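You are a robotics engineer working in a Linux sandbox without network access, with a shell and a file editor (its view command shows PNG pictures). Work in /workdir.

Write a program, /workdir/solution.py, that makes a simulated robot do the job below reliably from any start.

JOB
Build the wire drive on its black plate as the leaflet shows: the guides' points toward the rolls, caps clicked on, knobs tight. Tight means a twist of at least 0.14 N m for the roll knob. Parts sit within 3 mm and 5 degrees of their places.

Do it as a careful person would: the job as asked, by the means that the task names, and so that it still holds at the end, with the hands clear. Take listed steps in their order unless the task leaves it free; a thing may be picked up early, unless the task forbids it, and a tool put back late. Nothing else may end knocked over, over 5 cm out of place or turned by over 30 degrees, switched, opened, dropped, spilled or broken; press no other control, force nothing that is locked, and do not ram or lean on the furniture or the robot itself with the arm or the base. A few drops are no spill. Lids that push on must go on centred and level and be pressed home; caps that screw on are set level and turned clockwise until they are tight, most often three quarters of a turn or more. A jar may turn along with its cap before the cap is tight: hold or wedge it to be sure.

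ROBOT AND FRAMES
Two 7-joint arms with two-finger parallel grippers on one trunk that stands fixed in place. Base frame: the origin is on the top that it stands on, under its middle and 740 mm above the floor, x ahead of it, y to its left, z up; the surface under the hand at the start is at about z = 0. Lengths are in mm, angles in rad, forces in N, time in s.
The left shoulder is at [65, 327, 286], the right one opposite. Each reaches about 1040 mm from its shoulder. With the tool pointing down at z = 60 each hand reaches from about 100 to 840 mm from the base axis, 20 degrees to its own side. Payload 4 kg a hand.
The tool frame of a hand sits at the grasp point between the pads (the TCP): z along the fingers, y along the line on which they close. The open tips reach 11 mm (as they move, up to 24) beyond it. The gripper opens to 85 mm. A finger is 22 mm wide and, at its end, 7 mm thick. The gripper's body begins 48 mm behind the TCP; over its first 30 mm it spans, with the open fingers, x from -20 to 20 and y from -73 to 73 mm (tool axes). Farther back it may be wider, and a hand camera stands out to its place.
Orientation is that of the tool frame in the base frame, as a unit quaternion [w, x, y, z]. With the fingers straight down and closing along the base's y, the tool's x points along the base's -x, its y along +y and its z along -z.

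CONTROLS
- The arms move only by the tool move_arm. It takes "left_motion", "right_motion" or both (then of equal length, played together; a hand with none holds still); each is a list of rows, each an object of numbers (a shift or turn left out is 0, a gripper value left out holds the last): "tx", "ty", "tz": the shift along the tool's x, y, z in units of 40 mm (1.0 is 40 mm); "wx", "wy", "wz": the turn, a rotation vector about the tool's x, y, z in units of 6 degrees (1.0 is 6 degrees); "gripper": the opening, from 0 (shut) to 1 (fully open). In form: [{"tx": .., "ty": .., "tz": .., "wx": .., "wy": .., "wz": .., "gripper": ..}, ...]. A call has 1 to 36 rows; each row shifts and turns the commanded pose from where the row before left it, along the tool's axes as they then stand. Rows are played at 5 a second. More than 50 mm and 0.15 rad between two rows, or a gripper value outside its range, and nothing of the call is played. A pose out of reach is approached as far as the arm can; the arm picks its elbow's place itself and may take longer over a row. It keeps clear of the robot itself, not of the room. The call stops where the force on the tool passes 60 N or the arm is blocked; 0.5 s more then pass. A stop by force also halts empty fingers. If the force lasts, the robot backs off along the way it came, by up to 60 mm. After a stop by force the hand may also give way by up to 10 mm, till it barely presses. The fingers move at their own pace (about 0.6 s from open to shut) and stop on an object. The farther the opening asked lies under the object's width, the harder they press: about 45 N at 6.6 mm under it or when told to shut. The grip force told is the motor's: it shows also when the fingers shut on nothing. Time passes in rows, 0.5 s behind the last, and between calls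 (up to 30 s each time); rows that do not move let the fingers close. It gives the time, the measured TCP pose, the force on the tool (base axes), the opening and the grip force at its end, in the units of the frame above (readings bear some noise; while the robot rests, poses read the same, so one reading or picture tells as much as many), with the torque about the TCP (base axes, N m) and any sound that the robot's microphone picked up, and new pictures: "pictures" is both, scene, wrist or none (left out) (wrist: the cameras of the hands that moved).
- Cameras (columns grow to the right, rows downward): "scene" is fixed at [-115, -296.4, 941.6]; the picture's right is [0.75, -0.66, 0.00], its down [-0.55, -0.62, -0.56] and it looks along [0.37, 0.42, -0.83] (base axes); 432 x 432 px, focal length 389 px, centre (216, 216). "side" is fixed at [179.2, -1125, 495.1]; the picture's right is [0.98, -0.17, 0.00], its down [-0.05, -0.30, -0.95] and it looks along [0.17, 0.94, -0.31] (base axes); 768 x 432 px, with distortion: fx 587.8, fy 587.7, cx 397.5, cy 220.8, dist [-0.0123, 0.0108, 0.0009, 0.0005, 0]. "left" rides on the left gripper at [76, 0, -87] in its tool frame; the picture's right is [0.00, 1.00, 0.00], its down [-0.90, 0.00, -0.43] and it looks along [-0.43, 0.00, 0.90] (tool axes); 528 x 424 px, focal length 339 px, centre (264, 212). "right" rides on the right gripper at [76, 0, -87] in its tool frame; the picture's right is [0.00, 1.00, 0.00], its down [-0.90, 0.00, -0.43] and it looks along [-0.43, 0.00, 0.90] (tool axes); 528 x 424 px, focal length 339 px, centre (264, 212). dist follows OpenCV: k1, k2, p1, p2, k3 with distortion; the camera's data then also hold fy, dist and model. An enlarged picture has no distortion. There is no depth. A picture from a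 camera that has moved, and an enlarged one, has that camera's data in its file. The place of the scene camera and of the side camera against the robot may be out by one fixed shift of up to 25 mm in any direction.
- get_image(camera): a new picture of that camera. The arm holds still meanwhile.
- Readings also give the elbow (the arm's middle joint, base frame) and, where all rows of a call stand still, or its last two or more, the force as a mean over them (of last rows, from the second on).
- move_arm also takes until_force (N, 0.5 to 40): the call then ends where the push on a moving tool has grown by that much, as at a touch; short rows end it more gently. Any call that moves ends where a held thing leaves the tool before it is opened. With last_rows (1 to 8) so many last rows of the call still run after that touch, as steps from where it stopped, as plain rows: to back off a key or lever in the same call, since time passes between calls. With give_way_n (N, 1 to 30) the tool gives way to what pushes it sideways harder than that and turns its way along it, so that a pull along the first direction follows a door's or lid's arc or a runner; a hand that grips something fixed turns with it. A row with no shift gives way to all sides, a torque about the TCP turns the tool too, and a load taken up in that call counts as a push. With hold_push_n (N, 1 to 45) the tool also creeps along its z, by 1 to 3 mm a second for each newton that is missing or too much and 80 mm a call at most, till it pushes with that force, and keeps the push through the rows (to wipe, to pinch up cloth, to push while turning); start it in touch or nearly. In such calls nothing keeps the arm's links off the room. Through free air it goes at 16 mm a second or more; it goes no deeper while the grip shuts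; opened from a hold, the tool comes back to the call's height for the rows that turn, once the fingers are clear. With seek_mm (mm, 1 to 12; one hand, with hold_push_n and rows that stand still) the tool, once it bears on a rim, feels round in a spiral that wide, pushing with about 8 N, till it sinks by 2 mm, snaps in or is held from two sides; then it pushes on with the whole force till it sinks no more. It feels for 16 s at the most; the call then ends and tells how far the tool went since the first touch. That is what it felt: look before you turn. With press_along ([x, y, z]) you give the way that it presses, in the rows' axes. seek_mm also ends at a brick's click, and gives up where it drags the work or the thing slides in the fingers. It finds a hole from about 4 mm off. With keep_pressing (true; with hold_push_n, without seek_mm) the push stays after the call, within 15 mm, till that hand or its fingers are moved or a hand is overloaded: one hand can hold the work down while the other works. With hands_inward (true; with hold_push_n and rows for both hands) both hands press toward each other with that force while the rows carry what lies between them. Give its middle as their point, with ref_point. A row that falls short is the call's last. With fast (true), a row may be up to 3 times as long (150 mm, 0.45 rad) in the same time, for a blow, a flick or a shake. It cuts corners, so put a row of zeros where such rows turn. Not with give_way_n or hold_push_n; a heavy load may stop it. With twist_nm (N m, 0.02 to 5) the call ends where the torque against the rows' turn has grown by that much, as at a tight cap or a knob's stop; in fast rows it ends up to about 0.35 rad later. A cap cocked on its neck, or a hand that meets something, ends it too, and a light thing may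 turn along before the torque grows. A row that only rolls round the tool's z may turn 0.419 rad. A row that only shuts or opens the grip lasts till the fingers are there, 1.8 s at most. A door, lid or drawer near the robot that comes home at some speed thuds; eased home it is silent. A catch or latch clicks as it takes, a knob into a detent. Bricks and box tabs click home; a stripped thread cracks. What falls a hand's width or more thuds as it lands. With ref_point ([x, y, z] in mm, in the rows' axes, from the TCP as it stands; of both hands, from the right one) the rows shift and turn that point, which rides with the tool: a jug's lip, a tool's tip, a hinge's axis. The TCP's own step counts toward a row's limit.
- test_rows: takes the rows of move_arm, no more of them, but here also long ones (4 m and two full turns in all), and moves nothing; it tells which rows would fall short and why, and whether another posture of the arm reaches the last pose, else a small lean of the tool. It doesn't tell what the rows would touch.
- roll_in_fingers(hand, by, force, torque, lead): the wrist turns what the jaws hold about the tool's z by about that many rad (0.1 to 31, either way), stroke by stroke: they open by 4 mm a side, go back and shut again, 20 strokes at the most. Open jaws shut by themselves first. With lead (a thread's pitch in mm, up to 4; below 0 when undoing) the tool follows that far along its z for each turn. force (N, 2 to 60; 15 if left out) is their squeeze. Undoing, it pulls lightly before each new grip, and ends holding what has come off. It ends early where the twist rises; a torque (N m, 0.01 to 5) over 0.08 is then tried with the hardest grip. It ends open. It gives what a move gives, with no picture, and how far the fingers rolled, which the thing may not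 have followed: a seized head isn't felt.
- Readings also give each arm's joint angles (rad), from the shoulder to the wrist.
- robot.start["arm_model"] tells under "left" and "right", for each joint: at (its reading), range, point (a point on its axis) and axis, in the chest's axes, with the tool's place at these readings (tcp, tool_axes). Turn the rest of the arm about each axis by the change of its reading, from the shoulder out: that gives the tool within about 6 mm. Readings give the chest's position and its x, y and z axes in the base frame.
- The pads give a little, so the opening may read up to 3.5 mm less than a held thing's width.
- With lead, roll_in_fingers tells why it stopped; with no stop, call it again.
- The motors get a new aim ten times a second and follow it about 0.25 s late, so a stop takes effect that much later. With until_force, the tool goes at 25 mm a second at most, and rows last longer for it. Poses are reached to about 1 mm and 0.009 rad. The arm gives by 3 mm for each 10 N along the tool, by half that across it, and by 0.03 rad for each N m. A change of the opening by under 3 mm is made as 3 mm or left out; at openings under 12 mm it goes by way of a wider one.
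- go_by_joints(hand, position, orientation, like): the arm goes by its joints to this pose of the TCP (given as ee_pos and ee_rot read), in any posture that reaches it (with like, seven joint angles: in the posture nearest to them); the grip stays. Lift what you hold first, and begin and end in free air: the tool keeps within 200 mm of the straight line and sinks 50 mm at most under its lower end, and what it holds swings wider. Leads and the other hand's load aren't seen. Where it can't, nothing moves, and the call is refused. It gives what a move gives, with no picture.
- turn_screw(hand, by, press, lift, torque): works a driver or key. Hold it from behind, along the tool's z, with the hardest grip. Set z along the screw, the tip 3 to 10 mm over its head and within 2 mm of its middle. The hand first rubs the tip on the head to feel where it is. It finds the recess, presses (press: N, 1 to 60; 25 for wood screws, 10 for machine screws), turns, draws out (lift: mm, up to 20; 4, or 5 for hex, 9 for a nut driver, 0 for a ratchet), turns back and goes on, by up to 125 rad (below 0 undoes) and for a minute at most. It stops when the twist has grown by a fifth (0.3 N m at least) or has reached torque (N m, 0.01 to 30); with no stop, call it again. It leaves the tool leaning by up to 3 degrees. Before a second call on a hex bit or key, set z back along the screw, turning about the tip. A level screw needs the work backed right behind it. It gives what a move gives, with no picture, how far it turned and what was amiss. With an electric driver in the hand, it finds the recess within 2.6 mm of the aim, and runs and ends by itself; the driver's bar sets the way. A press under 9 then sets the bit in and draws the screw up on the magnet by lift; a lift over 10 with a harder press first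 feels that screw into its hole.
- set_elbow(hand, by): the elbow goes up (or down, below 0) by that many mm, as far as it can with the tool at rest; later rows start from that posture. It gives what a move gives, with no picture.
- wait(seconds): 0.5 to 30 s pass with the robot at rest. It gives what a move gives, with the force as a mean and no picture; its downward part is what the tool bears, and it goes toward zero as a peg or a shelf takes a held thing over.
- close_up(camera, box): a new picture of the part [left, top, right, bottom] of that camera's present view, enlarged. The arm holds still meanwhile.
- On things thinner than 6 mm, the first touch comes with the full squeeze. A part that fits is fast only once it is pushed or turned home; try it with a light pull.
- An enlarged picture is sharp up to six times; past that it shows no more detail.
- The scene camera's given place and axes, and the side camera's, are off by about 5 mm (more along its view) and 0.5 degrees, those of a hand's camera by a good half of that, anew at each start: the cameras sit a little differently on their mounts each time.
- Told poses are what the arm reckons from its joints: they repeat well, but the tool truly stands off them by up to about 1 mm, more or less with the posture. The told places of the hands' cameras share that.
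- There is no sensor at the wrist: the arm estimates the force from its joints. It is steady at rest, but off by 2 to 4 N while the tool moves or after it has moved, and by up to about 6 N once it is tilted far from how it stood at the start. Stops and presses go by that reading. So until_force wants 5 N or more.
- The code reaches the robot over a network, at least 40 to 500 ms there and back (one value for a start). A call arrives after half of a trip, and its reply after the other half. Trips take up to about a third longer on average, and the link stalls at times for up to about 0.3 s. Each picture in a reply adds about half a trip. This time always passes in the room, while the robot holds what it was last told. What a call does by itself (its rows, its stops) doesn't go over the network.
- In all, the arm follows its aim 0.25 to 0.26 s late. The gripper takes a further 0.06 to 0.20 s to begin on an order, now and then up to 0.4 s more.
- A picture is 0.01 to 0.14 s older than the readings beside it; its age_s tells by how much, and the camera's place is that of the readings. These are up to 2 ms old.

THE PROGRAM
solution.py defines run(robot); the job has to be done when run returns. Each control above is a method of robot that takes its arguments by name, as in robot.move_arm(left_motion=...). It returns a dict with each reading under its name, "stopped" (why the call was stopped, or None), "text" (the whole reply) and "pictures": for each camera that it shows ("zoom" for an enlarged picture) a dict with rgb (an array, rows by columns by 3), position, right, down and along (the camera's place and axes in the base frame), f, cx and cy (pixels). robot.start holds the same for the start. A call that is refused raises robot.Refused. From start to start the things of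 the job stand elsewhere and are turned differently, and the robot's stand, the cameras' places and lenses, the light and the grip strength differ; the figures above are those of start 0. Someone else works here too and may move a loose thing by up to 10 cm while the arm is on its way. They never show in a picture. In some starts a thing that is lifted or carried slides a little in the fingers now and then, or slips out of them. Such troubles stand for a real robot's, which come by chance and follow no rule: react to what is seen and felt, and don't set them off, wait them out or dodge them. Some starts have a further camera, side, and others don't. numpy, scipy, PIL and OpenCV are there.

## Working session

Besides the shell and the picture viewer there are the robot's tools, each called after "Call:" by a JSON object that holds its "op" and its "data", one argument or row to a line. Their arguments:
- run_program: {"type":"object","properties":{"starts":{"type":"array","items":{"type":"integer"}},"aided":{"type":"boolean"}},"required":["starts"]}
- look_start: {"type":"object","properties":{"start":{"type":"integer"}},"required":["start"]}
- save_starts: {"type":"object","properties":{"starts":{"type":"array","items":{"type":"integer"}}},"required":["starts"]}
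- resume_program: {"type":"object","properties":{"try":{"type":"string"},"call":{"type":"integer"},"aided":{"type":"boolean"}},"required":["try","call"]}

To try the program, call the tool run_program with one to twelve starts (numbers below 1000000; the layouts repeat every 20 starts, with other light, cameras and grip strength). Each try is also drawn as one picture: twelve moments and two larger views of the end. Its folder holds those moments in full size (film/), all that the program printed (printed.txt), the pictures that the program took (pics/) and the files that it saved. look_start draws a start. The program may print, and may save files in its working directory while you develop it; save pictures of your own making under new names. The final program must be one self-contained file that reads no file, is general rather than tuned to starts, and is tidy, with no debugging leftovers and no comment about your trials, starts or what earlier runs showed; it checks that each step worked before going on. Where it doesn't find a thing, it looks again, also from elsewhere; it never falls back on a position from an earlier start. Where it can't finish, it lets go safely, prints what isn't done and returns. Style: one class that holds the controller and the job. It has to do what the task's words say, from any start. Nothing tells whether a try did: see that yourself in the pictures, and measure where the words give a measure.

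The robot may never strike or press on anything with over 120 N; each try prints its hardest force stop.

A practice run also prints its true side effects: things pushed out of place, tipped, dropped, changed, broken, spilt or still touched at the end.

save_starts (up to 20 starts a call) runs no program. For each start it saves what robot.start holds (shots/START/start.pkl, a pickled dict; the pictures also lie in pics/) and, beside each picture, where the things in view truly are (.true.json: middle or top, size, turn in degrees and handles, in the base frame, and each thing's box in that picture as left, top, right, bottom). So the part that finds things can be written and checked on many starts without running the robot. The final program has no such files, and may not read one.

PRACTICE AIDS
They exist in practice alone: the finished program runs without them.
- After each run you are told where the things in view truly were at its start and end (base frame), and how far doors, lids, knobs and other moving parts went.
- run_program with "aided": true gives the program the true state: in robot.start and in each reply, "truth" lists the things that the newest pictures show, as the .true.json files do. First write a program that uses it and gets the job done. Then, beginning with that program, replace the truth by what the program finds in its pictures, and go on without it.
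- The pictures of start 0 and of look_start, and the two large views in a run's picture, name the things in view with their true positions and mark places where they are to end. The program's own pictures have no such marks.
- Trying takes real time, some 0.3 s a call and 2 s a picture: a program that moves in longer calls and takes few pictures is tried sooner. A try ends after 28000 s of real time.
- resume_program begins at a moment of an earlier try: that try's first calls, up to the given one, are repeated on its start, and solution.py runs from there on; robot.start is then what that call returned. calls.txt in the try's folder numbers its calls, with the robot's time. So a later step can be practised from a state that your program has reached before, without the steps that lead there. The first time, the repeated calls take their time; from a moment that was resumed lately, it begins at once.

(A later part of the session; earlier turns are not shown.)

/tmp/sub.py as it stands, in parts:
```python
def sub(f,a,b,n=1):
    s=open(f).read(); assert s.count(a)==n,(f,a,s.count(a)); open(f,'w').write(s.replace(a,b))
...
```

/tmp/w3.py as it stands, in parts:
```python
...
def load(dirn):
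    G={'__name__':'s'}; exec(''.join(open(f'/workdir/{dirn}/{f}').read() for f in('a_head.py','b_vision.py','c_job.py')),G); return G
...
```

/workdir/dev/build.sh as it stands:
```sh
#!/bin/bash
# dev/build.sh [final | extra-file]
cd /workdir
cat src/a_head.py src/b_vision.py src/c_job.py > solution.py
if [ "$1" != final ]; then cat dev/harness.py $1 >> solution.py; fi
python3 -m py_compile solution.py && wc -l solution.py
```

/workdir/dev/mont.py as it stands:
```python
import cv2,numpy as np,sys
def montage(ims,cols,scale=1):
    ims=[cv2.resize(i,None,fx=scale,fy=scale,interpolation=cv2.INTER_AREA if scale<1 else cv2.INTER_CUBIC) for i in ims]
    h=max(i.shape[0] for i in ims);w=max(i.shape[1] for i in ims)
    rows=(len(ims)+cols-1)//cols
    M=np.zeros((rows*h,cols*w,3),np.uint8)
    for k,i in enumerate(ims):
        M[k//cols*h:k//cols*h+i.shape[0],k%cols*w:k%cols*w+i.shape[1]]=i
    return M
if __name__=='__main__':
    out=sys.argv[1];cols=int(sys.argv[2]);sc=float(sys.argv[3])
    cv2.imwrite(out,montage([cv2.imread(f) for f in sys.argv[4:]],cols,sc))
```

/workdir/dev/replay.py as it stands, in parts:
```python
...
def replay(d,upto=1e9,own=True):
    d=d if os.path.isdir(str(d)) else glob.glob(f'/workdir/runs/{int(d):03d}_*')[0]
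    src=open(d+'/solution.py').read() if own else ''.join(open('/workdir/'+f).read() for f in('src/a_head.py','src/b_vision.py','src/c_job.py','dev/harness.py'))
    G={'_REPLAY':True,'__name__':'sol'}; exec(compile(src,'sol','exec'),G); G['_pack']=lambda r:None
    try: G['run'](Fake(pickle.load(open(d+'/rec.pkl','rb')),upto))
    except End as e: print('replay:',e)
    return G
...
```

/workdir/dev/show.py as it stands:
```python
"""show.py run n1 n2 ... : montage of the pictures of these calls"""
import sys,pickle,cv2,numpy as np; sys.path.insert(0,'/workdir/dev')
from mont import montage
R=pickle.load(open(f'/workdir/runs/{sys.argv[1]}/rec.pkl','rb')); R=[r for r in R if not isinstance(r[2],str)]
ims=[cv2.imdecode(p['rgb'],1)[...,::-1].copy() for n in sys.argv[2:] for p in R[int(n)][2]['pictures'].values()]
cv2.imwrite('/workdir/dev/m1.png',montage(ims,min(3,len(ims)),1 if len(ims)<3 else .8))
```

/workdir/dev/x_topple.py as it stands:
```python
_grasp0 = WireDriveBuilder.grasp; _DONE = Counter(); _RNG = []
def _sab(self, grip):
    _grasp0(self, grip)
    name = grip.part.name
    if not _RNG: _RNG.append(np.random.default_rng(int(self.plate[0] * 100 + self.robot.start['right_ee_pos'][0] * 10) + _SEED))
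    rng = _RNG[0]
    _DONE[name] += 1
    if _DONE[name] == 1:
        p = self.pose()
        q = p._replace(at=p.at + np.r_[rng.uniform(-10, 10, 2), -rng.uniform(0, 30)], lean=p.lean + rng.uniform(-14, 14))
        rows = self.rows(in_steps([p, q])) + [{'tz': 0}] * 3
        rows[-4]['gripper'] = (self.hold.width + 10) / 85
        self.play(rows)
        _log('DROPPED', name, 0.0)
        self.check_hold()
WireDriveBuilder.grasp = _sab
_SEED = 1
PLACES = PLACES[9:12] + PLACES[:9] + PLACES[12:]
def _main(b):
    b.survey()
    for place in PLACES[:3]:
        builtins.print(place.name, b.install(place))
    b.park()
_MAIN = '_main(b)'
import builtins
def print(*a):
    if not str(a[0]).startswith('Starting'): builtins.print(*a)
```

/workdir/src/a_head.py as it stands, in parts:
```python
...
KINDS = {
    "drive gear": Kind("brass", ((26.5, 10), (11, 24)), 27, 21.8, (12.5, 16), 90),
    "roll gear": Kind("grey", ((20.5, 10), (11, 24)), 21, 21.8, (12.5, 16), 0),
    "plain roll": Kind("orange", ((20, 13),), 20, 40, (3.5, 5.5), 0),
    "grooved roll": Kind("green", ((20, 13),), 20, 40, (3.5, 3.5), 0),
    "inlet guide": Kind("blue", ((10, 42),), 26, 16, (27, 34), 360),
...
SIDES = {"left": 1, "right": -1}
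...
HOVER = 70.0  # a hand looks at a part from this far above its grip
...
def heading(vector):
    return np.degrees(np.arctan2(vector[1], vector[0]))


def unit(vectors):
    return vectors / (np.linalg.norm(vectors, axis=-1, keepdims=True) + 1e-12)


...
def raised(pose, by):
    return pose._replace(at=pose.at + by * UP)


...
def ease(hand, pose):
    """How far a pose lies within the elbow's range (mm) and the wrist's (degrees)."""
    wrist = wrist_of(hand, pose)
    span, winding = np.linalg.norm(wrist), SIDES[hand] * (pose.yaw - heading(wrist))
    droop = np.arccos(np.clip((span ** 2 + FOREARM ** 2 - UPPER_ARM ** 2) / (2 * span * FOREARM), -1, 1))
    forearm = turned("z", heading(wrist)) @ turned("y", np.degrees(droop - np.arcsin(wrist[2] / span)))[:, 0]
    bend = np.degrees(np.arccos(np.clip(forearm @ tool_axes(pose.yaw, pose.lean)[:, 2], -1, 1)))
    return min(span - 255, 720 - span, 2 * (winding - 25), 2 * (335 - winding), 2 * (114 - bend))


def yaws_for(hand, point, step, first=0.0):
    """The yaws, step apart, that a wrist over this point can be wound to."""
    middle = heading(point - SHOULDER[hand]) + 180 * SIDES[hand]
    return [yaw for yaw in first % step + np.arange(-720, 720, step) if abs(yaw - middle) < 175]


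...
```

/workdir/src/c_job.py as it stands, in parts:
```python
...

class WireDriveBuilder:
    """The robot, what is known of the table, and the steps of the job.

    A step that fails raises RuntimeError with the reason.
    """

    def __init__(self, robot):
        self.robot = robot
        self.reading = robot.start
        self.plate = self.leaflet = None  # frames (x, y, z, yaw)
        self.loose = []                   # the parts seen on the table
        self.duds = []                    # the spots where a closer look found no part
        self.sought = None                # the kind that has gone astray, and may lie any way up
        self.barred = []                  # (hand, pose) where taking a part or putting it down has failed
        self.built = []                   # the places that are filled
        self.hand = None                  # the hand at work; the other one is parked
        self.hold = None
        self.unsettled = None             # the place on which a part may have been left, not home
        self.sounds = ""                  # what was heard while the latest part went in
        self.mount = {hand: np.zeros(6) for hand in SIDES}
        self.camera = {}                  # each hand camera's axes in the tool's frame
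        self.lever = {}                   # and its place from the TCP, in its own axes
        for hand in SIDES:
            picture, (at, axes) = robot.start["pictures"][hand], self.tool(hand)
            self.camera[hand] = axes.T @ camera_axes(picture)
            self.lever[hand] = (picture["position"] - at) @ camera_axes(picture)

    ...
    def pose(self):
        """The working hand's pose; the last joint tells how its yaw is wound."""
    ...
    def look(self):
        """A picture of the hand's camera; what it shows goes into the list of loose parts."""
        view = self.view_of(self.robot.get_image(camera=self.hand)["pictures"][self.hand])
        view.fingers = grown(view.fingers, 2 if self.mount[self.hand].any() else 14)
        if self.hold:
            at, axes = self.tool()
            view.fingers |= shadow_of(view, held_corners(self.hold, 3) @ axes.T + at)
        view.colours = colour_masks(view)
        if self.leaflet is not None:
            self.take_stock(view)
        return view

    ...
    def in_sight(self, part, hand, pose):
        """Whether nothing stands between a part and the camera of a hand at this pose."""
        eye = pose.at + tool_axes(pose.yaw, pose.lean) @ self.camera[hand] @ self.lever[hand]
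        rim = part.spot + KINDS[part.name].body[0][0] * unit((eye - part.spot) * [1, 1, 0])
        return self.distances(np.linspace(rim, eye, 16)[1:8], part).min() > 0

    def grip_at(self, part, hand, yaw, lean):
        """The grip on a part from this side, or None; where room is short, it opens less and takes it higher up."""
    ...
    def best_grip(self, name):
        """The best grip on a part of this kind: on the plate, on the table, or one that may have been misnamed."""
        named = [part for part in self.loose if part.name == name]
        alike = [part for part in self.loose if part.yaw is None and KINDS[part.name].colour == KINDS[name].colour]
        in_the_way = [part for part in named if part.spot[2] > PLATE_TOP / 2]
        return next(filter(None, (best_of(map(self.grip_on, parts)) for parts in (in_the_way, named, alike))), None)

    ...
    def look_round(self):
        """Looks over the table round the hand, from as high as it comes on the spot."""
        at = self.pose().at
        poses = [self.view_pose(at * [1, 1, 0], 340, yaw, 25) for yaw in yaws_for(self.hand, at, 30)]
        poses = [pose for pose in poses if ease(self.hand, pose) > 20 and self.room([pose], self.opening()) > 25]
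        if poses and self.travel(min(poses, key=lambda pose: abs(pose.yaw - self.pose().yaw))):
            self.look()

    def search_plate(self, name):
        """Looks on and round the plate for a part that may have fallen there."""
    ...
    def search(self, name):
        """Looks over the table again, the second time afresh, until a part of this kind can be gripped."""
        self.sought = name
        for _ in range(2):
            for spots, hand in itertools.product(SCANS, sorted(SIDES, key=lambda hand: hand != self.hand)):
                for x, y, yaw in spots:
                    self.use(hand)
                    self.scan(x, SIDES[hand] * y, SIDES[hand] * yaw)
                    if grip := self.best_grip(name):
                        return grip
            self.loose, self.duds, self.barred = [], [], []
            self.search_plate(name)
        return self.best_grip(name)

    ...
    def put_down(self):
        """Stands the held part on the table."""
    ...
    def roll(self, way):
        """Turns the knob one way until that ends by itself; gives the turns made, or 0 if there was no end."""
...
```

```bash
cd /workdir; awk '$1>=144 && $1<=206' runs/036_start2/log.txt | grep -v " > \|TRAVEL" | cut -c1-220 | head -70; echo; awk '$1>=73 && $1<=104' runs/036_start7/log.txt | grep -v "fit_edges" | cut -c1-250
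```

```text
 144  266.5     !! the outlet guide slipped out of the fingers
 144  266.5   RECOVER outlet guide
 145  267.9     LOOK_ROUND
 147  270.0   PICK outlet guide G(26.4,<outlet guide [251.3  17.5]>,right,P(251.3,17.5,50.9,y-150.0,l0.0),16,26)
 149  274.0     INSPECT <outlet guide [251.3  17.5]>
 151  274.0       fit_edges outlet guide [256.73  29.29  -0.03 274.7    0.     0.  ] d [-0.13  0.08 -0.03 -1.3   0.    0.  ] share 0.47
 151  274.0       fit_edges outlet guide [248.9   15.18  -0.03  96.64   0.     0.  ] d [ 0.52  0.11 -0.03  0.64  0.    0.  ] share 0.62
 151  274.0       fit_edges outlet guide [249.76  15.75  -0.07 101.84   0.     0.  ] d [ 0.43 -0.26 -0.07 -0.16  0.    0.  ] share 0.75
 151  274.0       fit_edges outlet guide [249.38  28.21   0.04  15.92   0.     0.  ] d [-0.89  0.02  0.04 -2.08  0.    0.  ] share 0.49
 151  274.0       fit_edges outlet guide [253.56  16.46  -0.01 279.99   0.     0.  ] d [-0.45 -0.48 -0.01 -2.01  0.    0.  ] share 0.51
 151  274.0       fit_edges outlet guide [250.64   8.42  -0.02   6.74   0.     0.  ] d [ 0.37 -0.08 -0.02  0.74  0.    0.  ] share 0.49
 151  274.0       fit_edges outlet guide [256.31  29.84   0.02  97.55   0.     0.  ] d [-0.51 -0.22  0.02  1.55  0.    0.  ] share 0.56
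 151  274.0       fit_edges outlet guide [260.47  19.36   0.   295.38   0.     0.  ] d [-0.11 -0.4   0.    1.38  0.    0.  ] share 0.61
 151  274.0       fit_edges outlet guide [256.39  17.11   0.03 100.84   0.     0.  ] d [-0.44  0.17  0.03 -1.16  0.    0.  ] share 0.59
 151  274.0       fit_edges outlet guide [260.23  29.17  -0.03 186.3    0.     0.  ] d [ 0.6   0.03 -0.03  0.3   0.    0.  ] share 0.53
 151  274.0       = [True <outlet guide [249.8  15.7] T90/270>]
 151  274.0     GRASP G(12.8,<outlet guide [249.8  15.7] T90/270>,right,P(246.4,31.7,28.2,y-78.2,l-22.0),18,28)
 155  294.5       = H(outlet guide,[-25.72   0.    35.4 ],l67.7,t450.0,w18.5)
 155  294.5     = H(outlet guide,[-25.72   0.    35.4 ],l67.7,t450.0,w18.5)
 155  294.5   PUT_DOWN
 157  299.0     MEASURE_HOLD view
 158  299.0       fit_edges outlet guide [ 26.87   0.36 -35.35 450.     0.   -67.63] d [1.15 0.36 0.05 0.   0.   0.09] share 0.69
 158  299.0       fit_edges outlet guide [ 27.82   0.37 -36.41 450.     0.   -67.78] d [ 0.01  0.37 -0.15  0.    0.   -0.07] share 1.00
 158  299.0       = H(outlet guide,[-27.82   0.37  36.41],l67.8,t450.0,w18.5)
 164  311.5   PICK outlet guide G(29.1,<outlet guide [160. 100.]>,right,P(160.0,100.0,50.9,y-60.0,l0.0),16,26)
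 166  317.8     INSPECT <outlet guide [160. 100.]>
 168  317.8       fit_edges outlet guide [160.48  99.43  -0.09  28.67   0.     0.  ] d [-0.   -0.11 -0.09 -1.33  0.    0.  ] share 0.99
 168  317.8       = [True <outlet guide [160.5  99.4]>]
 168  317.8     GRASP G(29.3,<outlet guide [160.5  99.4]>,right,P(160.5,99.4,50.9,y-61.3,l0.0),18,28)
 173  328.8       = H(outlet guide,[ 0.76  0.   51.4 ],l-0.2,t90.0,w18.1)
 173  328.8     = H(outlet guide,[ 0.76  0.   51.4 ],l-0.2,t90.0,w18.1)
 173  328.8   FIT outlet guide
 173  328.8     LINE_UP outlet guide
 173  328.8       !! the hand can't reach the place of the outlet guide
 173  328.8     !! the hand can't reach the place of the outlet guide
 173  328.8   RECOVER outlet guide
 174  330.1     PUT_DOWN
 176  331.5       MEASURE_HOLD view
 177  331.5         fit_edges outlet guide [ -0.45   0.26 -51.36  90.     0.     0.32] d [0.31 0.26 0.04 0.   0.   0.1 ] share 1.00
 177  331.5         fit_edges outlet guide [ -0.75   0.18 -51.26  90.     0.     0.69] d [0.02 0.18 1.64 0.   0.   0.47] share 0.94
 177  331.5         = H(outlet guide,[ 0.45  0.26 51.36],l-0.3,t90.0,w18.1)
 182  338.8   PICK outlet guide G(29.1,<outlet guide [160. 100.]>,right,P(160.0,100.0,50.9,y-60.0,l0.0),16,26)
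 183  340.0     INSPECT <outlet guide [160. 100.]>
 185  340.0       fit_edges outlet guide [160.01 100.23  -0.08  30.55   0.     0.  ] d [ 0.12 -0.13 -0.08  0.55  0.    0.  ] share 1.00
 185  340.0       = [True <outlet guide [160.  100.2]>]
 185  340.0     GRASP G(29.3,<outlet guide [160.  100.2]>,right,P(160.0,100.2,50.9,y-59.5,l0.0),18,28)
 189  349.4       = H(outlet guide,[-0.27 -0.   51.2 ],l0.2,t90.0,w18.1)
 189  349.4     = H(outlet guide,[-0.27 -0.   51.2 ],l0.2,t90.0,w18.1)
 189  349.4   FIT outlet guide
 189  349.4     LINE_UP outlet guide
 189  349.4       !! the hand can't reach the place of the outlet guide
 189  349.4     !! the hand can't reach the place of the outlet guide
 189  349.4   RECOVER outlet guide
 190  350.8     PUT_DOWN
 192  352.2       MEASURE_HOLD view
 193  352.2         fit_edges outlet guide [  0.51   0.09 -51.2   90.     0.    -0.19] d [ 0.23  0.09 -0.01  0.    0.    0.02] share 0.90
 193  352.2         fit_edges outlet guide [  0.3    0.06 -51.18  90.     0.     0.12] d [0.03 0.06 1.52 0.   0.   0.34] share 0.88
 193  352.2         = H(outlet guide,[-0.51  0.09 51.2 ],l0.2,t90.0,w18.1)
 198  359.4   PICK outlet guide G(29.1,<outlet guide [160. 100.]>,right,P(160.0,100.0,50.9,y-60.0,l0.0),16,26)
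 199  360.6     INSPECT <outlet guide [160. 100.]>
 201  360.6       fit_edges outlet guide [160.04 100.04  -0.08  30.87   0.     0.  ] d [ 0.08 -0.14 -0.08  0.87  0.    0.  ] share 1.00
 201  360.6       = [True <outlet guide [160. 100.]>]
 201  360.6     GRASP G(29.3,<outlet guide [160. 100.]>,right,P(160.0,100.0,50.9,y-59.1,l0.0),18,28)
 205  370.0       = H(outlet guide,[ 0.39  0.   51.4 ],l-0.2,t90.0,w18.1)
 205  370.0     = H(outlet guide,[ 0.39  0.   51.4 ],l-0.2,t90.0,w18.1)
 205  370.0   FIT outlet guide
 205  370.0     LINE_UP outlet guide
 205  370.0       !! the hand can't reach the place of the outlet guide
 205  370.0     !! the hand can't reach the place of the outlet guide
 205  370.0   RECOVER outlet guide

  73  138.8       > move r 4  [162.8 66.8 96.2] F [0.5 0.6 0.2] w 28.1 j 1.3 0.5 -0.0 1.9 0.0 0.7 -0.5 
  73  138.8       !! the fingers missed the inlet guide
  73  138.8     !! the fingers missed the inlet guide
  73  138.8   RECOVER inlet guide
  74  140.2     > move r 4  [163.1 67.1 164.4] F [0.7 -0.1 -0.1] w 28.1 j 1.3 0.4 -0.1 1.8 0.0 0.9 -0.5 
  74  140.2     LOOK_ROUND
  74  140.2       TRAVEL P(148.6,40.3,228.6,y-120.0,l25.0)
  75  142.3         > move r 7  [148.0 40.5 228.8] F [0.9 0.9 0.7] w 28.1 j 1.4 0.0 -0.0 2.2 0.4 0.5 -0.7 
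  76  142.3       > get_image
  76  142.3   PICK inlet guide G(26.2,<inlet guide [138.9 110.4]>,right,P(138.9,110.4,50.9,y-120.0,l0.0),16,26)
  76  142.3     TRAVEL P(138.9,110.4,120.9,y-120.0,l0.0)
  77  144.9       > move r 8  [139.9 110.2 120.5] F [0.3 -0.3 -0.1] w 28.1 j 1.3 0.6 -0.1 1.8 0.1 0.8 -0.4 
  77  144.9     INSPECT <inlet guide [138.9 110.4]>
  78  144.9       > get_image
  79  144.9       > close_up
  79  144.9       = [True <inlet guide [139.1 109.7] T90/90>]
  79  144.9     GRASP G(12.3,<inlet guide [139.1 109.7] T90/90>,right,P(150.1,121.6,28.2,y-132.7,l-22.0),18,28)
  79  144.9       TRAVEL P(150.1,121.6,98.2,y-132.7,l-22.0)
  80  157.0         > move r 6  [150.1 121.6 99.1] F [0.9 0.0 0.7] w 28.1 j 1.2 0.8 -0.1 1.4 -0.1 1.3 -0.4 
  81  160.9       > move r 4 {'until_force': 12} [150.6 122.5 30.0] F [1.5 0.3 6.5] w 28.1 j 1.2 0.9 -0.1 1.4 -0.1 1.1 -0.4 
  82  162.3       > move r 1  [150.1 121.5 27.8] F [0.7 0.0 1.2] w 18.0 j 1.2 0.9 -0.1 1.4 -0.1 1.1 -0.4 
  83  163.7       > move r 4  [150.8 121.8 98.6] F [1.3 0.7 -0.2] w 18.0 j 1.2 0.8 -0.1 1.4 -0.1 1.3 -0.4 
  83  163.7       = H(inlet guide,[-27.09   0.    32.26],l68.1,t270.0,w18.0)
  83  163.7     = H(inlet guide,[-27.09   0.    32.26],l68.1,t270.0,w18.0)
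  83  163.7   PUT_DOWN
  83  163.7     TRAVEL P(122.9,190.1,107.2,y-150.0,l68.1)
  84  167.6       > move r 25  [130.3 172.4 269.8] F [1.5 0.0 0.3] w 18.0 j 2.1 0.4 0.4 1.9 0.8 0.8 -1.7 {'right hand out of reach, approached as far as the arm can': "row 15 (row 15: the arm would meet the robot's body; short by 3.0 mm a"}
  85  169.0       > move r 4  [136.9 155.8 344.5] F [0.5 0.6 -0.2] w 18.0 j 2.1 0.2 0.3 1.8 0.8 1.0 -1.6 
  85  169.0       REFUSED go_by_joints it found no way there; nothing moved
  86  170.1       > move r 6  [138.6 159.2 343.2] F [0.5 -0.8 0.5] w 18.0 j 2.1 0.2 0.4 1.8 0.8 1.0 -1.7 {'right hand out of reach, approached as far as the arm can': "row 1 (row 1: the arm would meet the robot's body; short by 3.0 mm and"}
  87  171.1       > move r 13  [139.6 158.3 343.2] F [0.4 -0.6 0.5] w 18.0 j 2.1 0.2 0.4 1.8 0.8 1.0 -1.7 {'right hand out of reach, approached as far as the arm can': "row 2 (row 2: the arm would meet the robot's body; short by 19.0 mm an"}
  87  171.1     !! the hand can't get there with the inlet guide
  87  171.1   RECOVER inlet guide
  88  172.3     > move r 3  [139.5 158.4 343.2] F [0.3 -0.6 0.5] w 18.0 j 2.1 0.2 0.4 1.8 0.8 1.0 -1.7 
  88  172.3     PUT_DOWN
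  88  172.3       TRAVEL P(120.2,160.0,107.2,y-180.0,l68.1)
  88  172.3         REFUSED go_by_joints it found no way there; nothing moved
  89  173.3         > move r 8  [139.6 158.3 343.4] F [0.7 -0.5 0.8] w 18.0 j 2.1 0.2 0.4 1.8 0.9 1.0 -1.7 {'right hand out of reach, approached as far as the arm can': "row 1 (row 1: the arm would meet the robot's body; short by 10.0 mm an"}
  90  174.1         > move r 12  [139.6 158.6 341.9] F [0.6 -0.1 1.2] w 18.0 j 2.1 0.2 0.4 1.8 0.9 1.0 -1.7 {'right hand out of reach, approached as far as the arm can': "row 1 (row 1: the arm would meet the robot's body; short by 25.0 mm an"}
  90  174.1         REFUSED go_by_joints it found no way there; nothing moved
  91  175.1         > move r 8  [139.6 158.6 342.1] F [0.7 -0.1 1.2] w 18.0 j 2.1 0.2 0.4 1.8 0.9 1.0 -1.7 {'right hand out of reach, approached as far as the arm can': "row 1 (row 1: the arm would meet the robot's body; short by 10.0 mm an"}
  92  175.9         > move r 12  [139.6 158.6 342.0] F [0.6 -0.1 1.1] w 18.0 j 2.1 0.2 0.4 1.8 0.9 1.0 -1.7 {'right hand out of reach, approached as far as the arm can': "row 1 (row 1: the arm would meet the robot's body; short by 26.0 mm an"}
  92  175.9       !! the hand can't get there with the inlet guide
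  92  175.9     !! the hand can't get there with the inlet guide
  92  175.9   PUT_DOWN
  92  175.9     TRAVEL P(120.2,120.0,107.2,y-180.0,l68.1)
  92  175.9       REFUSED go_by_joints it found no way there; nothing moved
  93  176.9       > move r 8  [139.6 158.6 342.0] F [0.6 -0.1 1.1] w 18.0 j 2.1 0.2 0.4 1.8 0.9 1.0 -1.7 {'right hand out of reach, approached as far as the arm can': "row 1 (row 1: the arm would meet the robot's body; short by 6.0 mm and"}
  94  177.7       > move r 13  [139.6 158.6 342.0] F [0.6 0.0 1.2] w 18.0 j 2.1 0.2 0.4 1.8 0.9 1.0 -1.7 {'right hand out of reach, approached as far as the arm can': "row 1 (row 1: the arm would meet the robot's body; short by 21.0 mm an"}
  94  177.7       REFUSED go_by_joints it found no way there; nothing moved
  95  178.7       > move r 8  [139.6 158.6 342.0] F [0.6 -0.1 1.1] w 18.0 j 2.1 0.2 0.4 1.8 0.9 1.0 -1.7 {'right hand out of reach, approached as far as the arm can': "row 1 (row 1: the arm would meet the robot's body; short by 6.0 mm and"}
  96  179.5       > move r 13  [139.6 158.6 342.0] F [0.7 -0.1 1.1] w 18.0 j 2.1 0.2 0.4 1.8 0.9 1.0 -1.7 {'right hand out of reach, approached as far as the arm can': "row 1 (row 1: the arm would meet the robot's body; short by 21.0 mm an"}
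  96  179.5     !! the hand can't get there with the inlet guide
  96  179.5   RECOVER inlet guide
  97  180.7     > move r 3  [139.6 158.6 342.0] F [0.6 0.0 1.2] w 18.0 j 2.1 0.2 0.4 1.8 0.9 1.0 -1.7 
  97  180.7     PUT_DOWN
  97  180.7       TRAVEL P(340.0,-219.8,107.2,y-90.0,l68.1)
  97  180.7         REFUSED go_by_joints it found no way there; nothing moved
  98  187.4         > move r 27  [338.6 -220.1 342.6] F [0.4 1.0 0.0] w 18.0 j -1.2 1.6 -2.2 2.1 0.6 1.1 0.5 
  99  189.9         > move r 9  [340.3 -219.8 106.9] F [0.4 1.2 -0.3] w 18.0 j -1.4 1.9 -1.6 2.2 0.9 1.0 1.0 
 100  189.9       > get_image
 100  189.9       MEASURE_HOLD view
 101  189.9         > close_up
 101  189.9         = H(inlet guide,[-31.96   0.19  34.3 ],l67.9,t270.0,w18.0)
 101  189.9       TRAVEL P(339.8,-239.8,112.5,y-90.0,l67.9)
 102  193.0         > set_ r 0 {'by': 200} [340.2 -219.7 107.0] F [0.7 1.0 -0.8] w 18.0 j -1.3 1.4 -1.1 2.2 0.2 0.6 1.8 
 103  194.2         > move r 3  [340.0 -239.8 112.5] F [0.4 2.0 0.4] w 18.0 j -1.3 1.4 -1.2 2.2 0.2 0.7 1.8 
 104  195.6       > move r 4  [339.8 -239.5 67.1] F [-0.6 1.1 -0.2] w 18.0 j -1.3 1.5 -1.1 2.1 0.3 0.7 1.8 
```

```bash
cd /workdir; awk '$1>=51 && $1<=170' runs/036_start3/log.txt | grep -v " > \|TRAVEL" | cut -c1-220 | head -70; python3 dev/show.py runs/036_start3 67 68 159 160
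```

```text
  51   91.5     fit_edges plate [326.19  90.14  50.   -90.01   0.     0.  ] d [-0.06 -0.2   0.    0.03] share 0.91
  51   91.5     = [[326.19  90.14  50.   -90.01] [ 1.58 -0.13  0.54] [ 1.43 -0.32  2.14]]
  51   91.5   = [[326.19  90.14  50.   -90.01] [487.  59.   0. -95.] [<drive gear [282.7 386. ]> <roll gear [400.6 398.8]> <roll gear [289.5 529.7]> <roll gear [282.8 292.5]> <middle guide [472.6 510.6]> <outlet guide [5
  51   91.5 INSTALL inlet guide
  51   91.5   PICK inlet guide G(25.9,<inlet guide [165.5 238.9]>,right,P(165.5,238.9,50.9,y-195.0,l0.0),16,26)
  54   98.4     INSPECT <inlet guide [165.5 238.9]>
  56   98.4       fit_edges inlet guide [166.57 236.45   0.04 308.28   0.     0.  ] d [ 0.12 -0.34  0.04  2.28  0.    0.  ] share 0.94
  56   98.4       = [True <inlet guide [166.6 236.4]>]
  56   98.4     GRASP G(28.1,<inlet guide [166.6 236.4]>,right,P(166.6,236.4,50.9,y-141.7,l0.0),18,28)
  60  109.6       = H(inlet guide,[ 0.5 -0.  50.6],l0.0,t450.0,w18.0)
  61  111.3     DROPPED inlet guide 0.00
  62  112.6     !! the inlet guide slipped out of the fingers
  62  112.6   RECOVER inlet guide
  63  114.0     LOOK_ROUND
  65  116.2   PICK inlet guide G(25.2,<inlet guide [230.4 114.5]>,right,P(230.4,114.5,50.9,y-165.0,l0.0),16,26)
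  66  119.1     INSPECT <inlet guide [230.4 114.5]>
  68  119.1       fit_edges inlet guide [234.85 119.3   -0.07 154.32   0.     0.  ] d [ 0.15  0.17 -0.07 -1.68  0.    0.  ] share 0.57
  68  119.1       fit_edges inlet guide [216.6  107.3    0.01  59.67   0.     0.  ] d [ 0.02 -0.13  0.01 -0.33  0.    0.  ] share 0.55
  68  119.1       fit_edges inlet guide [218.98 106.81   0.04  70.1    0.     0.  ] d [ 0.52  0.32  0.04 -1.9   0.    0.  ] share 0.61
  68  119.1       fit_edges inlet guide [237.97 116.38   0.    65.81   0.     0.  ] d [-0.18 -0.42  0.   -0.19  0.    0.  ] share 0.46
  68  119.1       fit_edges inlet guide [237.   123.25  -0.    89.98   0.     0.  ] d [-0.22 -0.12 -0.   -0.02  0.    0.  ] share 0.53
  68  119.1       fit_edges inlet guide [223.94 107.99   0.01 180.44   0.     0.  ] d [-0.14  0.56  0.01  0.44  0.    0.  ] share 0.40
  68  119.1       fit_edges inlet guide [234.89 119.35  -0.04 154.93   0.     0.  ] d [ 0.49 -0.26 -0.04 -1.07  0.    0.  ] share 0.51
  68  119.1       fit_edges inlet guide [237.88 111.45  -0.02 257.34   0.     0.  ] d [-0.27 -0.67 -0.02 -0.66  0.    0.  ] share 0.39
  68  119.1       fit_edges inlet guide [231.1  108.11   0.02  83.94   0.     0.  ] d [-0.48 -0.25  0.02 -0.06  0.    0.  ] share 0.53
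  68  119.1       fit_edges inlet guide [233.02 110.2    0.01 149.28   0.     0.  ] d [-0.44 -0.04  0.01 -0.72  0.    0.  ] share 0.39
  68  119.1       = [False <middle guide [140.7 118.3]>]
  68  119.1     !! the inlet guide isn't where it was seen
  68  119.1   RECOVER inlet guide
  69  130.3     LOOK_ROUND
  71  132.4     SEARCH_PLATE inlet guide
  81  150.4       = []
  81  150.4   SEARCH inlet guide
 139  301.6     SEARCH_PLATE inlet guide
 150  317.9       = []
 154  352.5     = [<cap [399.  -43.4]> <roll gear [282.1 293.8]> <drive gear [282.6 385.8]> <inlet guide [228.1 115.4]> <grooved roll [186.8 -84.6]> <roll gear [128.4  84.4]> <plain roll [290.1 -70.4]> <knob [ 142.9 -157
 154  352.5   PICK inlet guide G(26.9,<inlet guide [228.1 115.4]>,right,P(228.1,115.4,50.9,y-195.0,l0.0),16,26)
 158  365.7     INSPECT <inlet guide [228.1 115.4]>
 160  365.7       fit_edges inlet guide [234.12 114.14  -0.01 156.4    0.     0.  ] d [ 0.06 -0.17 -0.01  0.4   0.    0.  ] share 0.55
 160  365.7       fit_edges inlet guide [217.46 107.28   0.01  65.49   0.     0.  ] d [ 0.32 -0.13  0.01 -0.51  0.    0.  ] share 0.62
 160  365.7       fit_edges inlet guide [228.15 128.35  -0.01 240.8    0.     0.  ] d [-0.24  0.31 -0.01  0.8   0.    0.  ] share 0.50
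 160  365.7       fit_edges inlet guide [225.24 117.81   0.02 335.66   0.     0.  ] d [-0.34  0.09  0.02 -0.34  0.    0.  ] share 0.48
 160  365.7       fit_edges inlet guide [223.56 108.63   0.01  44.74   0.     0.  ] d [-0.14  0.28  0.01  2.74  0.    0.  ] share 0.36
 160  365.7       fit_edges inlet guide [234.99 112.66   0.03 334.06   0.     0.  ] d [ 0.04  0.56  0.03 -1.94  0.    0.  ] share 0.30
 160  365.7       fit_edges inlet guide [234.12 114.11  -0.01 336.11   0.     0.  ] d [ 0.1   0.14 -0.01  0.11  0.    0.  ] share 0.52
 160  365.7       fit_edges inlet guide [240.71 107.26   0.01 264.27   0.     0.  ] d [ 0.13 -0.15  0.01  0.27  0.    0.  ] share 0.45
 160  365.7       fit_edges inlet guide [224.18 104.23  -0.04  65.11   0.     0.  ] d [ 1.42 -0.37 -0.04  5.11  0.    0.  ] share 0.54
 160  365.7       fit_edges inlet guide [234.38 113.2   -0.01 154.     0.     0.  ] d [ 0.36  0.17 -0.01 -2.    0.    0.  ] share 0.43
 160  365.7       = [False <outlet guide [576.3 433.9]>]
 160  365.7     !! the inlet guide isn't where it was seen
 160  365.7   RECOVER inlet guide
 161  377.2     LOOK_ROUND
 163  379.2     SEARCH_PLATE inlet guideTraceback (most recent call last):
  File "/workdir/dev/show.py", line 4, in <module>
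    R=pickle.load(open(f'/workdir/runs/{sys.argv[1]}/rec.pkl','rb')); R=[r for r in R if not isinstance(r[2],str)]
                  ~~~~^^^^^^^^^^^^^^^^^^^^^^^^^^^^^^^^^^^^^^^^^^^^^
FileNotFoundError: [Errno 2] No such file or directory: '/workdir/runs/runs/036_start3/rec.pkl'
```

```bash
cd /workdir; python3 dev/show.py 036_start3 67 68 159 160; grep "= \[\[" runs/036_start2/log.txt | cut -c1-120;  grep "= \[\[" runs/036_start3/log.txt | cut -c1-120
```

```text
  39   61.9     = [[ 376.11 -109.89   50.    -89.94] [-1.15 -1.61 -5.4 ] [ 1.75 -1.42 -0.56]]
  51   88.5     = [[ 375.61 -110.19   50.    -90.02] [ 1.38  0.75 -5.03] [-0.26 -0.04 -0.73]]
  51   88.5   = [[ 375.61 -110.19   50.    -90.02] [564.  -89.    0.  -89.4] [<roll gear [510.4 111.1]> <roll gear [361.
  39   62.6     = [[326.25  90.34  50.   -90.04] [ 0.78 -0.64  6.93] [ 3.   -5.8   0.85]]
  51   91.5     = [[326.19  90.14  50.   -90.01] [ 1.58 -0.13  0.54] [ 1.43 -0.32  2.14]]
  51   91.5   = [[326.19  90.14  50.   -90.01] [487.  59.   0. -95.] [<drive gear [282.7 386. ]> <roll gear [400.6 398.8
```

View /workdir/dev/m1.png

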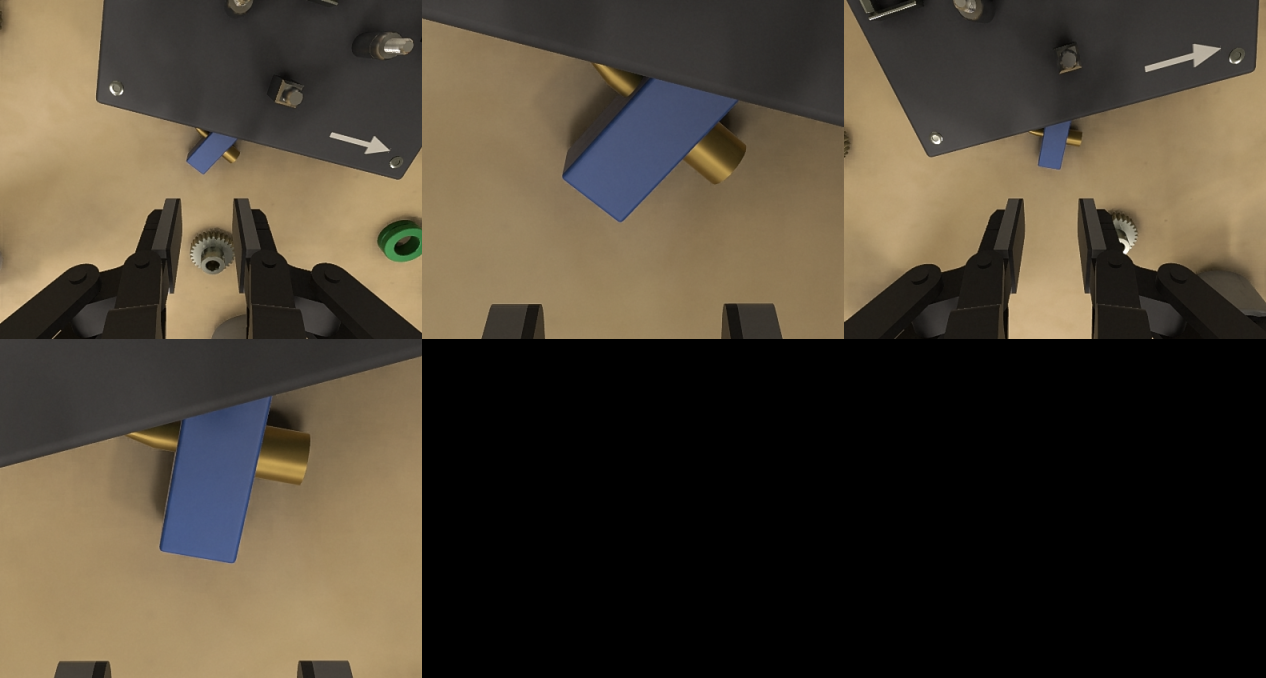

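```bash
cd /workdir; grep -h "robot's body" runs/0[23]*/log.txt | awk '{for(i=1;i<=NF;i++) if($i=="j"){print $5,$(i+1),$(i+2)}}' | sort | uniq -c | sort -k3n | head -40; grep -l "robot's body" runs/0[23]*/log.txt; grep -l "can't reach the place" runs/*/log.txt; awk '$1>=170 && $1<=323' runs/036_start10/log.txt | grep -v " > \|TRAVEL" | cut -c1-420 | head -20
```

```text
      1 l 1.4 1.2
    121 l 1.4 0.9
      1 l 1.7 0.5
      1 r 1.7 0.7
      1 r 1.7 0.9
      1 r 1.7 1.5
      2 l 1.8 1.0
      2 l 1.8 1.1
      2 l 1.8 1.3
      3 l 1.8 1.5
      1 r 1.9 0.6
      2 l 1.9 0.8
      1 l 2.0 0.8
      1 r 2.0 0.4
      1 l 2.1 0.5
      1 l 2.1 0.7
      1 r 2.1 0.4
     10 r 2.1 0.2
      1 l 2.3 0.7
runs/030_start14/log.txt
runs/031_start10/log.txt
runs/032_start10/log.txt
runs/034_start10/log.txt
runs/034_start4/log.txt
runs/034_start7/log.txt
runs/035_start104/log.txt
runs/035_start109/log.txt
runs/036_start19/log.txt
runs/036_start7/log.txt
runs/017_start9/log.txt
runs/036_start2/log.txt
 170  341.5     !! the outlet guide slipped out of the fingers
 170  341.5   RECOVER outlet guide
 171  342.9     LOOK_ROUND
 173  345.1     SEARCH_PLATE outlet guide
 183  363.0       = []
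 183  363.0   SEARCH outlet guide
 241  512.7     SEARCH_PLATE outlet guide
 252  529.4       = []
 310  677.5     SEARCH_PLATE outlet guide
 321  693.8       = []
 321  693.8     = [<plain roll [ 153.2 -116.6]> <cap [ 251.4 -179. ]> <cap [ 164.5 -189.7]> <knob [204.8   7.9]> <cap [ 494.1 -259.5]> <roll gear [423.8  81.5]> <roll gear [170.9  84.2]> <grooved roll [144.8   7.3]> <roll gear [264.7 151. ]> <roll gear [422.6 282.4]> <drive gear [343.4 211.6]>]
```

```bash
cd /workdir; python3 - <<'EOF'
import pickle,glob,numpy as np,re
from scipy.spatial.transform import Rotation as R
import subprocess
ok=[]
for d in sorted(glob.glob('runs/03[0-6]_*')):
    try: rec=pickle.load(open(d+'/rec.pkl','rb'))
    except Exception: continue
    last=None
    for i,(n,k,r) in enumerate(rec):
        if n!='move_arm' or isinstance(r,str): continue
        h='left' if 'left_motion' in k else 'right'; s=1 if h=='left' else -1
        ax=R.from_quat(np.roll(r[h+'_ee_rot'],-1)).as_matrix(); w=np.array(r[h+'_ee_pos'])-309.5*ax[:,2]
        az=-s*np.degrees(np.arctan2(w[1]-330*s,w[0]-60))
        if "robot's body" in r['text']:
            t=(d[5:],h[0],w.round().tolist(),round(az),np.round(r[h+'_ee_pos']).tolist(),np.round(r[h+'_elbow']).tolist())
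            if last is None or np.linalg.norm(w-last)>10: print(i,*t)
            last=w
        elif az>95: ok.append((round(az),w.round().tolist(),d[5:]))
print(len(ok)); print(sorted(ok)[::max(1,len(ok)//30)])
EOF
```

```text
402 030_start14 l [135.0, -81.0, 353.0] 80 [219.0, 65.0, 93.0] [-43.0, 46.0, 579.0]
405 030_start14 l [132.0, -86.0, 602.0] 80 [217.0, 65.0, 345.0] [-115.0, 107.0, 597.0]
406 030_start14 l [120.0, -96.0, 452.0] 82 [211.0, 62.0, 202.0] [-84.0, 91.0, 601.0]
411 030_start14 l [236.0, 9.0, 410.0] 61 [398.0, -27.0, 148.0] [-30.0, 37.0, 574.0]
412 030_start14 l [235.0, 7.0, 458.0] 62 [399.0, -27.0, 197.0] [-48.0, 55.0, 586.0]
463 031_start10 l [-82.0, -147.0, 605.0] 107 [-35.0, -269.0, 324.0] [-37.0, 160.0, 658.0]
465 031_start10 l [-135.0, -122.0, 571.0] 113 [-3.0, -265.0, 331.0] [34.0, 130.0, 655.0]
467 031_start10 l [-180.0, -71.0, 580.0] 121 [-49.0, -217.0, 341.0] [124.0, 4.0, 545.0]
643 031_start10 l [-193.0, -57.0, 458.0] 123 [-62.0, -203.0, 218.0] [122.0, -57.0, 439.0]
263 032_start10 l [166.0, 81.0, 282.0] 67 [417.0, 226.0, 174.0] [-14.0, -9.0, 524.0]
168 034_start10 r [-94.0, 168.0, 297.0] 107 [101.0, 106.0, 65.0] [7.0, -1.0, 542.0]
171 034_start10 r [-155.0, 157.0, 468.0] 114 [128.0, 150.0, 344.0] [39.0, -52.0, 601.0]
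109 034_start4 l [192.0, 65.0, 225.0] 63 [444.0, 210.0, 118.0] [-37.0, -64.0, 398.0]
116 034_start4 l [171.0, 64.0, 249.0] 67 [423.0, 210.0, 144.0] [-20.0, -36.0, 478.0]
119 034_start4 l [179.0, 70.0, 263.0] 65 [430.0, 216.0, 156.0] [-19.0, -32.0, 485.0]
78 034_start7 r [-55.0, 57.0, 464.0] 106 [170.0, 234.0, 345.0] [-12.0, -176.0, 671.0]
305 035_start104 r [-66.0, 146.0, 462.0] 105 [215.0, 203.0, 345.0] [-12.0, -109.0, 637.0]
169 035_start109 l [234.0, 66.0, 209.0] 57 [486.0, 210.0, 102.0] [-19.0, -82.0, 322.0]
160 036_start19 r [290.0, 54.0, 447.0] 59 [289.0, 54.0, 137.0] [5.0, 86.0, 318.0]
84 036_start7 r [-47.0, 52.0, 494.0] 106 [130.0, 172.0, 270.0] [-14.0, -200.0, 679.0]
87 036_start7 r [-48.0, 32.0, 555.0] 107 [139.0, 159.0, 343.0] [11.0, -243.0, 695.0]
132
[(95, [12.0, -187.0, 241.0], '031_start10'), (95, [12.0, -183.0, 312.0], '031_start10'), (95, [14.0, 171.0, 463.0], '030_start12'), (96, [6.0, 165.0, 317.0], '036_start19'), (96, [8.0, 163.0, 386.0], '036_start19'), (97, [-11.0, 220.0, 347.0], '034_start10'), (97, [-7.0, 190.0, 235.0], '030_start12'), (97, [-7.0, 190.0, 305.0], '030_start12'), (97, [-6.0, 190.0, 260.0], '030_start12'), (97, [-5.0, 192.0, 307.0], '030_start12'), (97, [-4.0, 193.0, 306.0], '030_start12'), (97, [-3.0, 200.0, 217.0], '036_start19'), (97, [-2.0, -152.0, 313.0], '034_start2'), (97, [-1.0, -152.0, 312.0], '034_start2'), (98, [-7.0, 169.0, 509.0], '036_start10'), (99, [-12.0, -127.0, 340.0], '031_start14'), (103, [-48.0, 128.0, 509.0], '034_start11'), (103, [-45.0, -123.0, 312.0], '031_start14'), (103, [-42.0, -126.0, 242.0], '031_start14'), (106, [-70.0, 120.0, 225.0], '031_start11'), (107, [-84.0, -138.0, 648.0], '031_start10'), (108, [-90.0, 121.0, 157.0], '031_start11'), (109, [-95.0, 119.0, 209.0], '035_start104'), (112, [-126.0,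 119.0, 137.0], '035_start104'), (112, [-124.0, -129.0, 572.0], '031_start10'), (113, [-159.0, 181.0, 144.0], '034_start7'), (113, [-126.0, 118.0, 208.0], '035_start104'), (114, [-170.0, 180.0, 182.0], '034_start19'), (114, [-170.0, 182.0, 153.0], '034_start7'), (114, [-169.0, 179.0, 228.0], '034_start10'), (114, [-169.0, 181.0, 157.0], '034_start19'), (117, [-169.0, 120.0, 224.0], '034_start14'), (117, [-168.0, 119.0, 226.0], '034_start14')]
```

```bash
cd /workdir; cat > /tmp/ed5.py <<'EOF'
exec(open('/tmp/sub.py').read())
sub(A,'''    """How far a pose lies within the elbow's range (mm) and the wrist's (degrees)."""''',
'''    """How far a pose lies within the ranges of the elbow (mm), the shoulder and the wrist (half degrees)."""''')
sub(A,'''    return min(span - 255, 720 - span, 2 * (winding - 25), 2 * (335 - winding), 2 * (114 - bend))''',
'''    turns = min(108 + SIDES[hand] * heading(wrist), winding - 25, 335 - winding, 114 - bend)
    return min(span - 255, 720 - span, 2 * turns)''')
sub(C,'''        rim = part.spot + KINDS[part.name].body[0][0] * unit(''','''        rim = part.spot + KINDS[part.name].reach * unit(''')
sub(C,'''        self.sought = name
        for _ in range(2):
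            for spots, hand in''','''        self.sought = name
        for afresh in (False, True):
            if afresh:
                self.loose, self.duds = [], []
                self.search_plate(name)
            for spots, hand in''')
sub(C,'''            self.loose, self.duds, self.barred = [], [], []
            self.search_plate(name)
        return self.best_grip(name)''','''        self.barred = []
        return self.best_grip(name)''')
sub(C,'''        if self.hold:
            self.put_down()
        else:
            self.look_round()''','''        if self.hold:
            self.put_down()
            self.barred.append((self.hand, raised(self.pose(), -HOVER)))  # the next grip is from another side
        else:
            self.look_round()''')
EOF
python3 /tmp/ed5.py; cat > /tmp/e13.py <<'EOF'
import sys,pickle,io,contextlib; sys.path.insert(0,'/workdir/dev'); sys.path.insert(0,'/tmp')
from replay import *
from types import SimpleNamespace as NS
with contextlib.redirect_stdout(io.StringIO()): G=replay('/workdir/runs/036_start3',65)
b=G['_B']
N={'__name__':'s'}; exec(''.join(open(f'/workdir/src/{f}').read() for f in('a_head.py','b_vision.py','c_job.py')),N)
n=N['WireDriveBuilder'].__new__(N['WireDriveBuilder']); n.__dict__.update(b.__dict__)
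p=[p for p in n.loose if p.name=='inlet guide'][0]; print(p)
for h in ('right','left'):
  for y in N['yaws_for'](h,p.spot,30):
    g=n.grip_at(p,h,y,0)
    if g: print(h,y,round(g.merit,1),n.in_sight(p,h,N['raised'](g.pose,70)))
g=n.best_grip('inlet guide'); print(g.hand,g.pose,g.merit)
EOF
python3 /tmp/e13.py
```

```text
namespace(name='inlet guide', votes=Counter({'inlet guide': np.float64(0.13005151246247493)}), spot=array([230.4 , 114.54,   0.  ]), error=np.float64(33.27619537448212), yaw=None, rest=Rest(tilt=0.0, twist=0.0, foot=array([0., 0., 0.])))
right -240.0 6.1 True
right -210.0 18.2 False
right -180.0 21.0 False
right -150.0 18.7 False
right -120.0 7.7 True
right -90.0 -0.7 True
right -60.0 6.7 True
right -30.0 22.2 True
right 0.0 25.0 True
right 30.0 20.0 True
left 0.0 23.5 True
left 30.0 20.7 True
left 60.0 5.3 True
left 90.0 -2.6 True
left 120.0 5.3 True
left 150.0 16.7 False
left 180.0 19.5 False
left 210.0 16.7 False
left 240.0 5.3 True
left 270.0 -2.9 True
right Pose(at=array([230.4 , 114.54,  50.92]), yaw=np.int64(-15), lean=0) 24.982180698819107
```

```bash
cd /workdir; dev/build.sh dev/x_topple.py
```

```text
1717 solution.py
```

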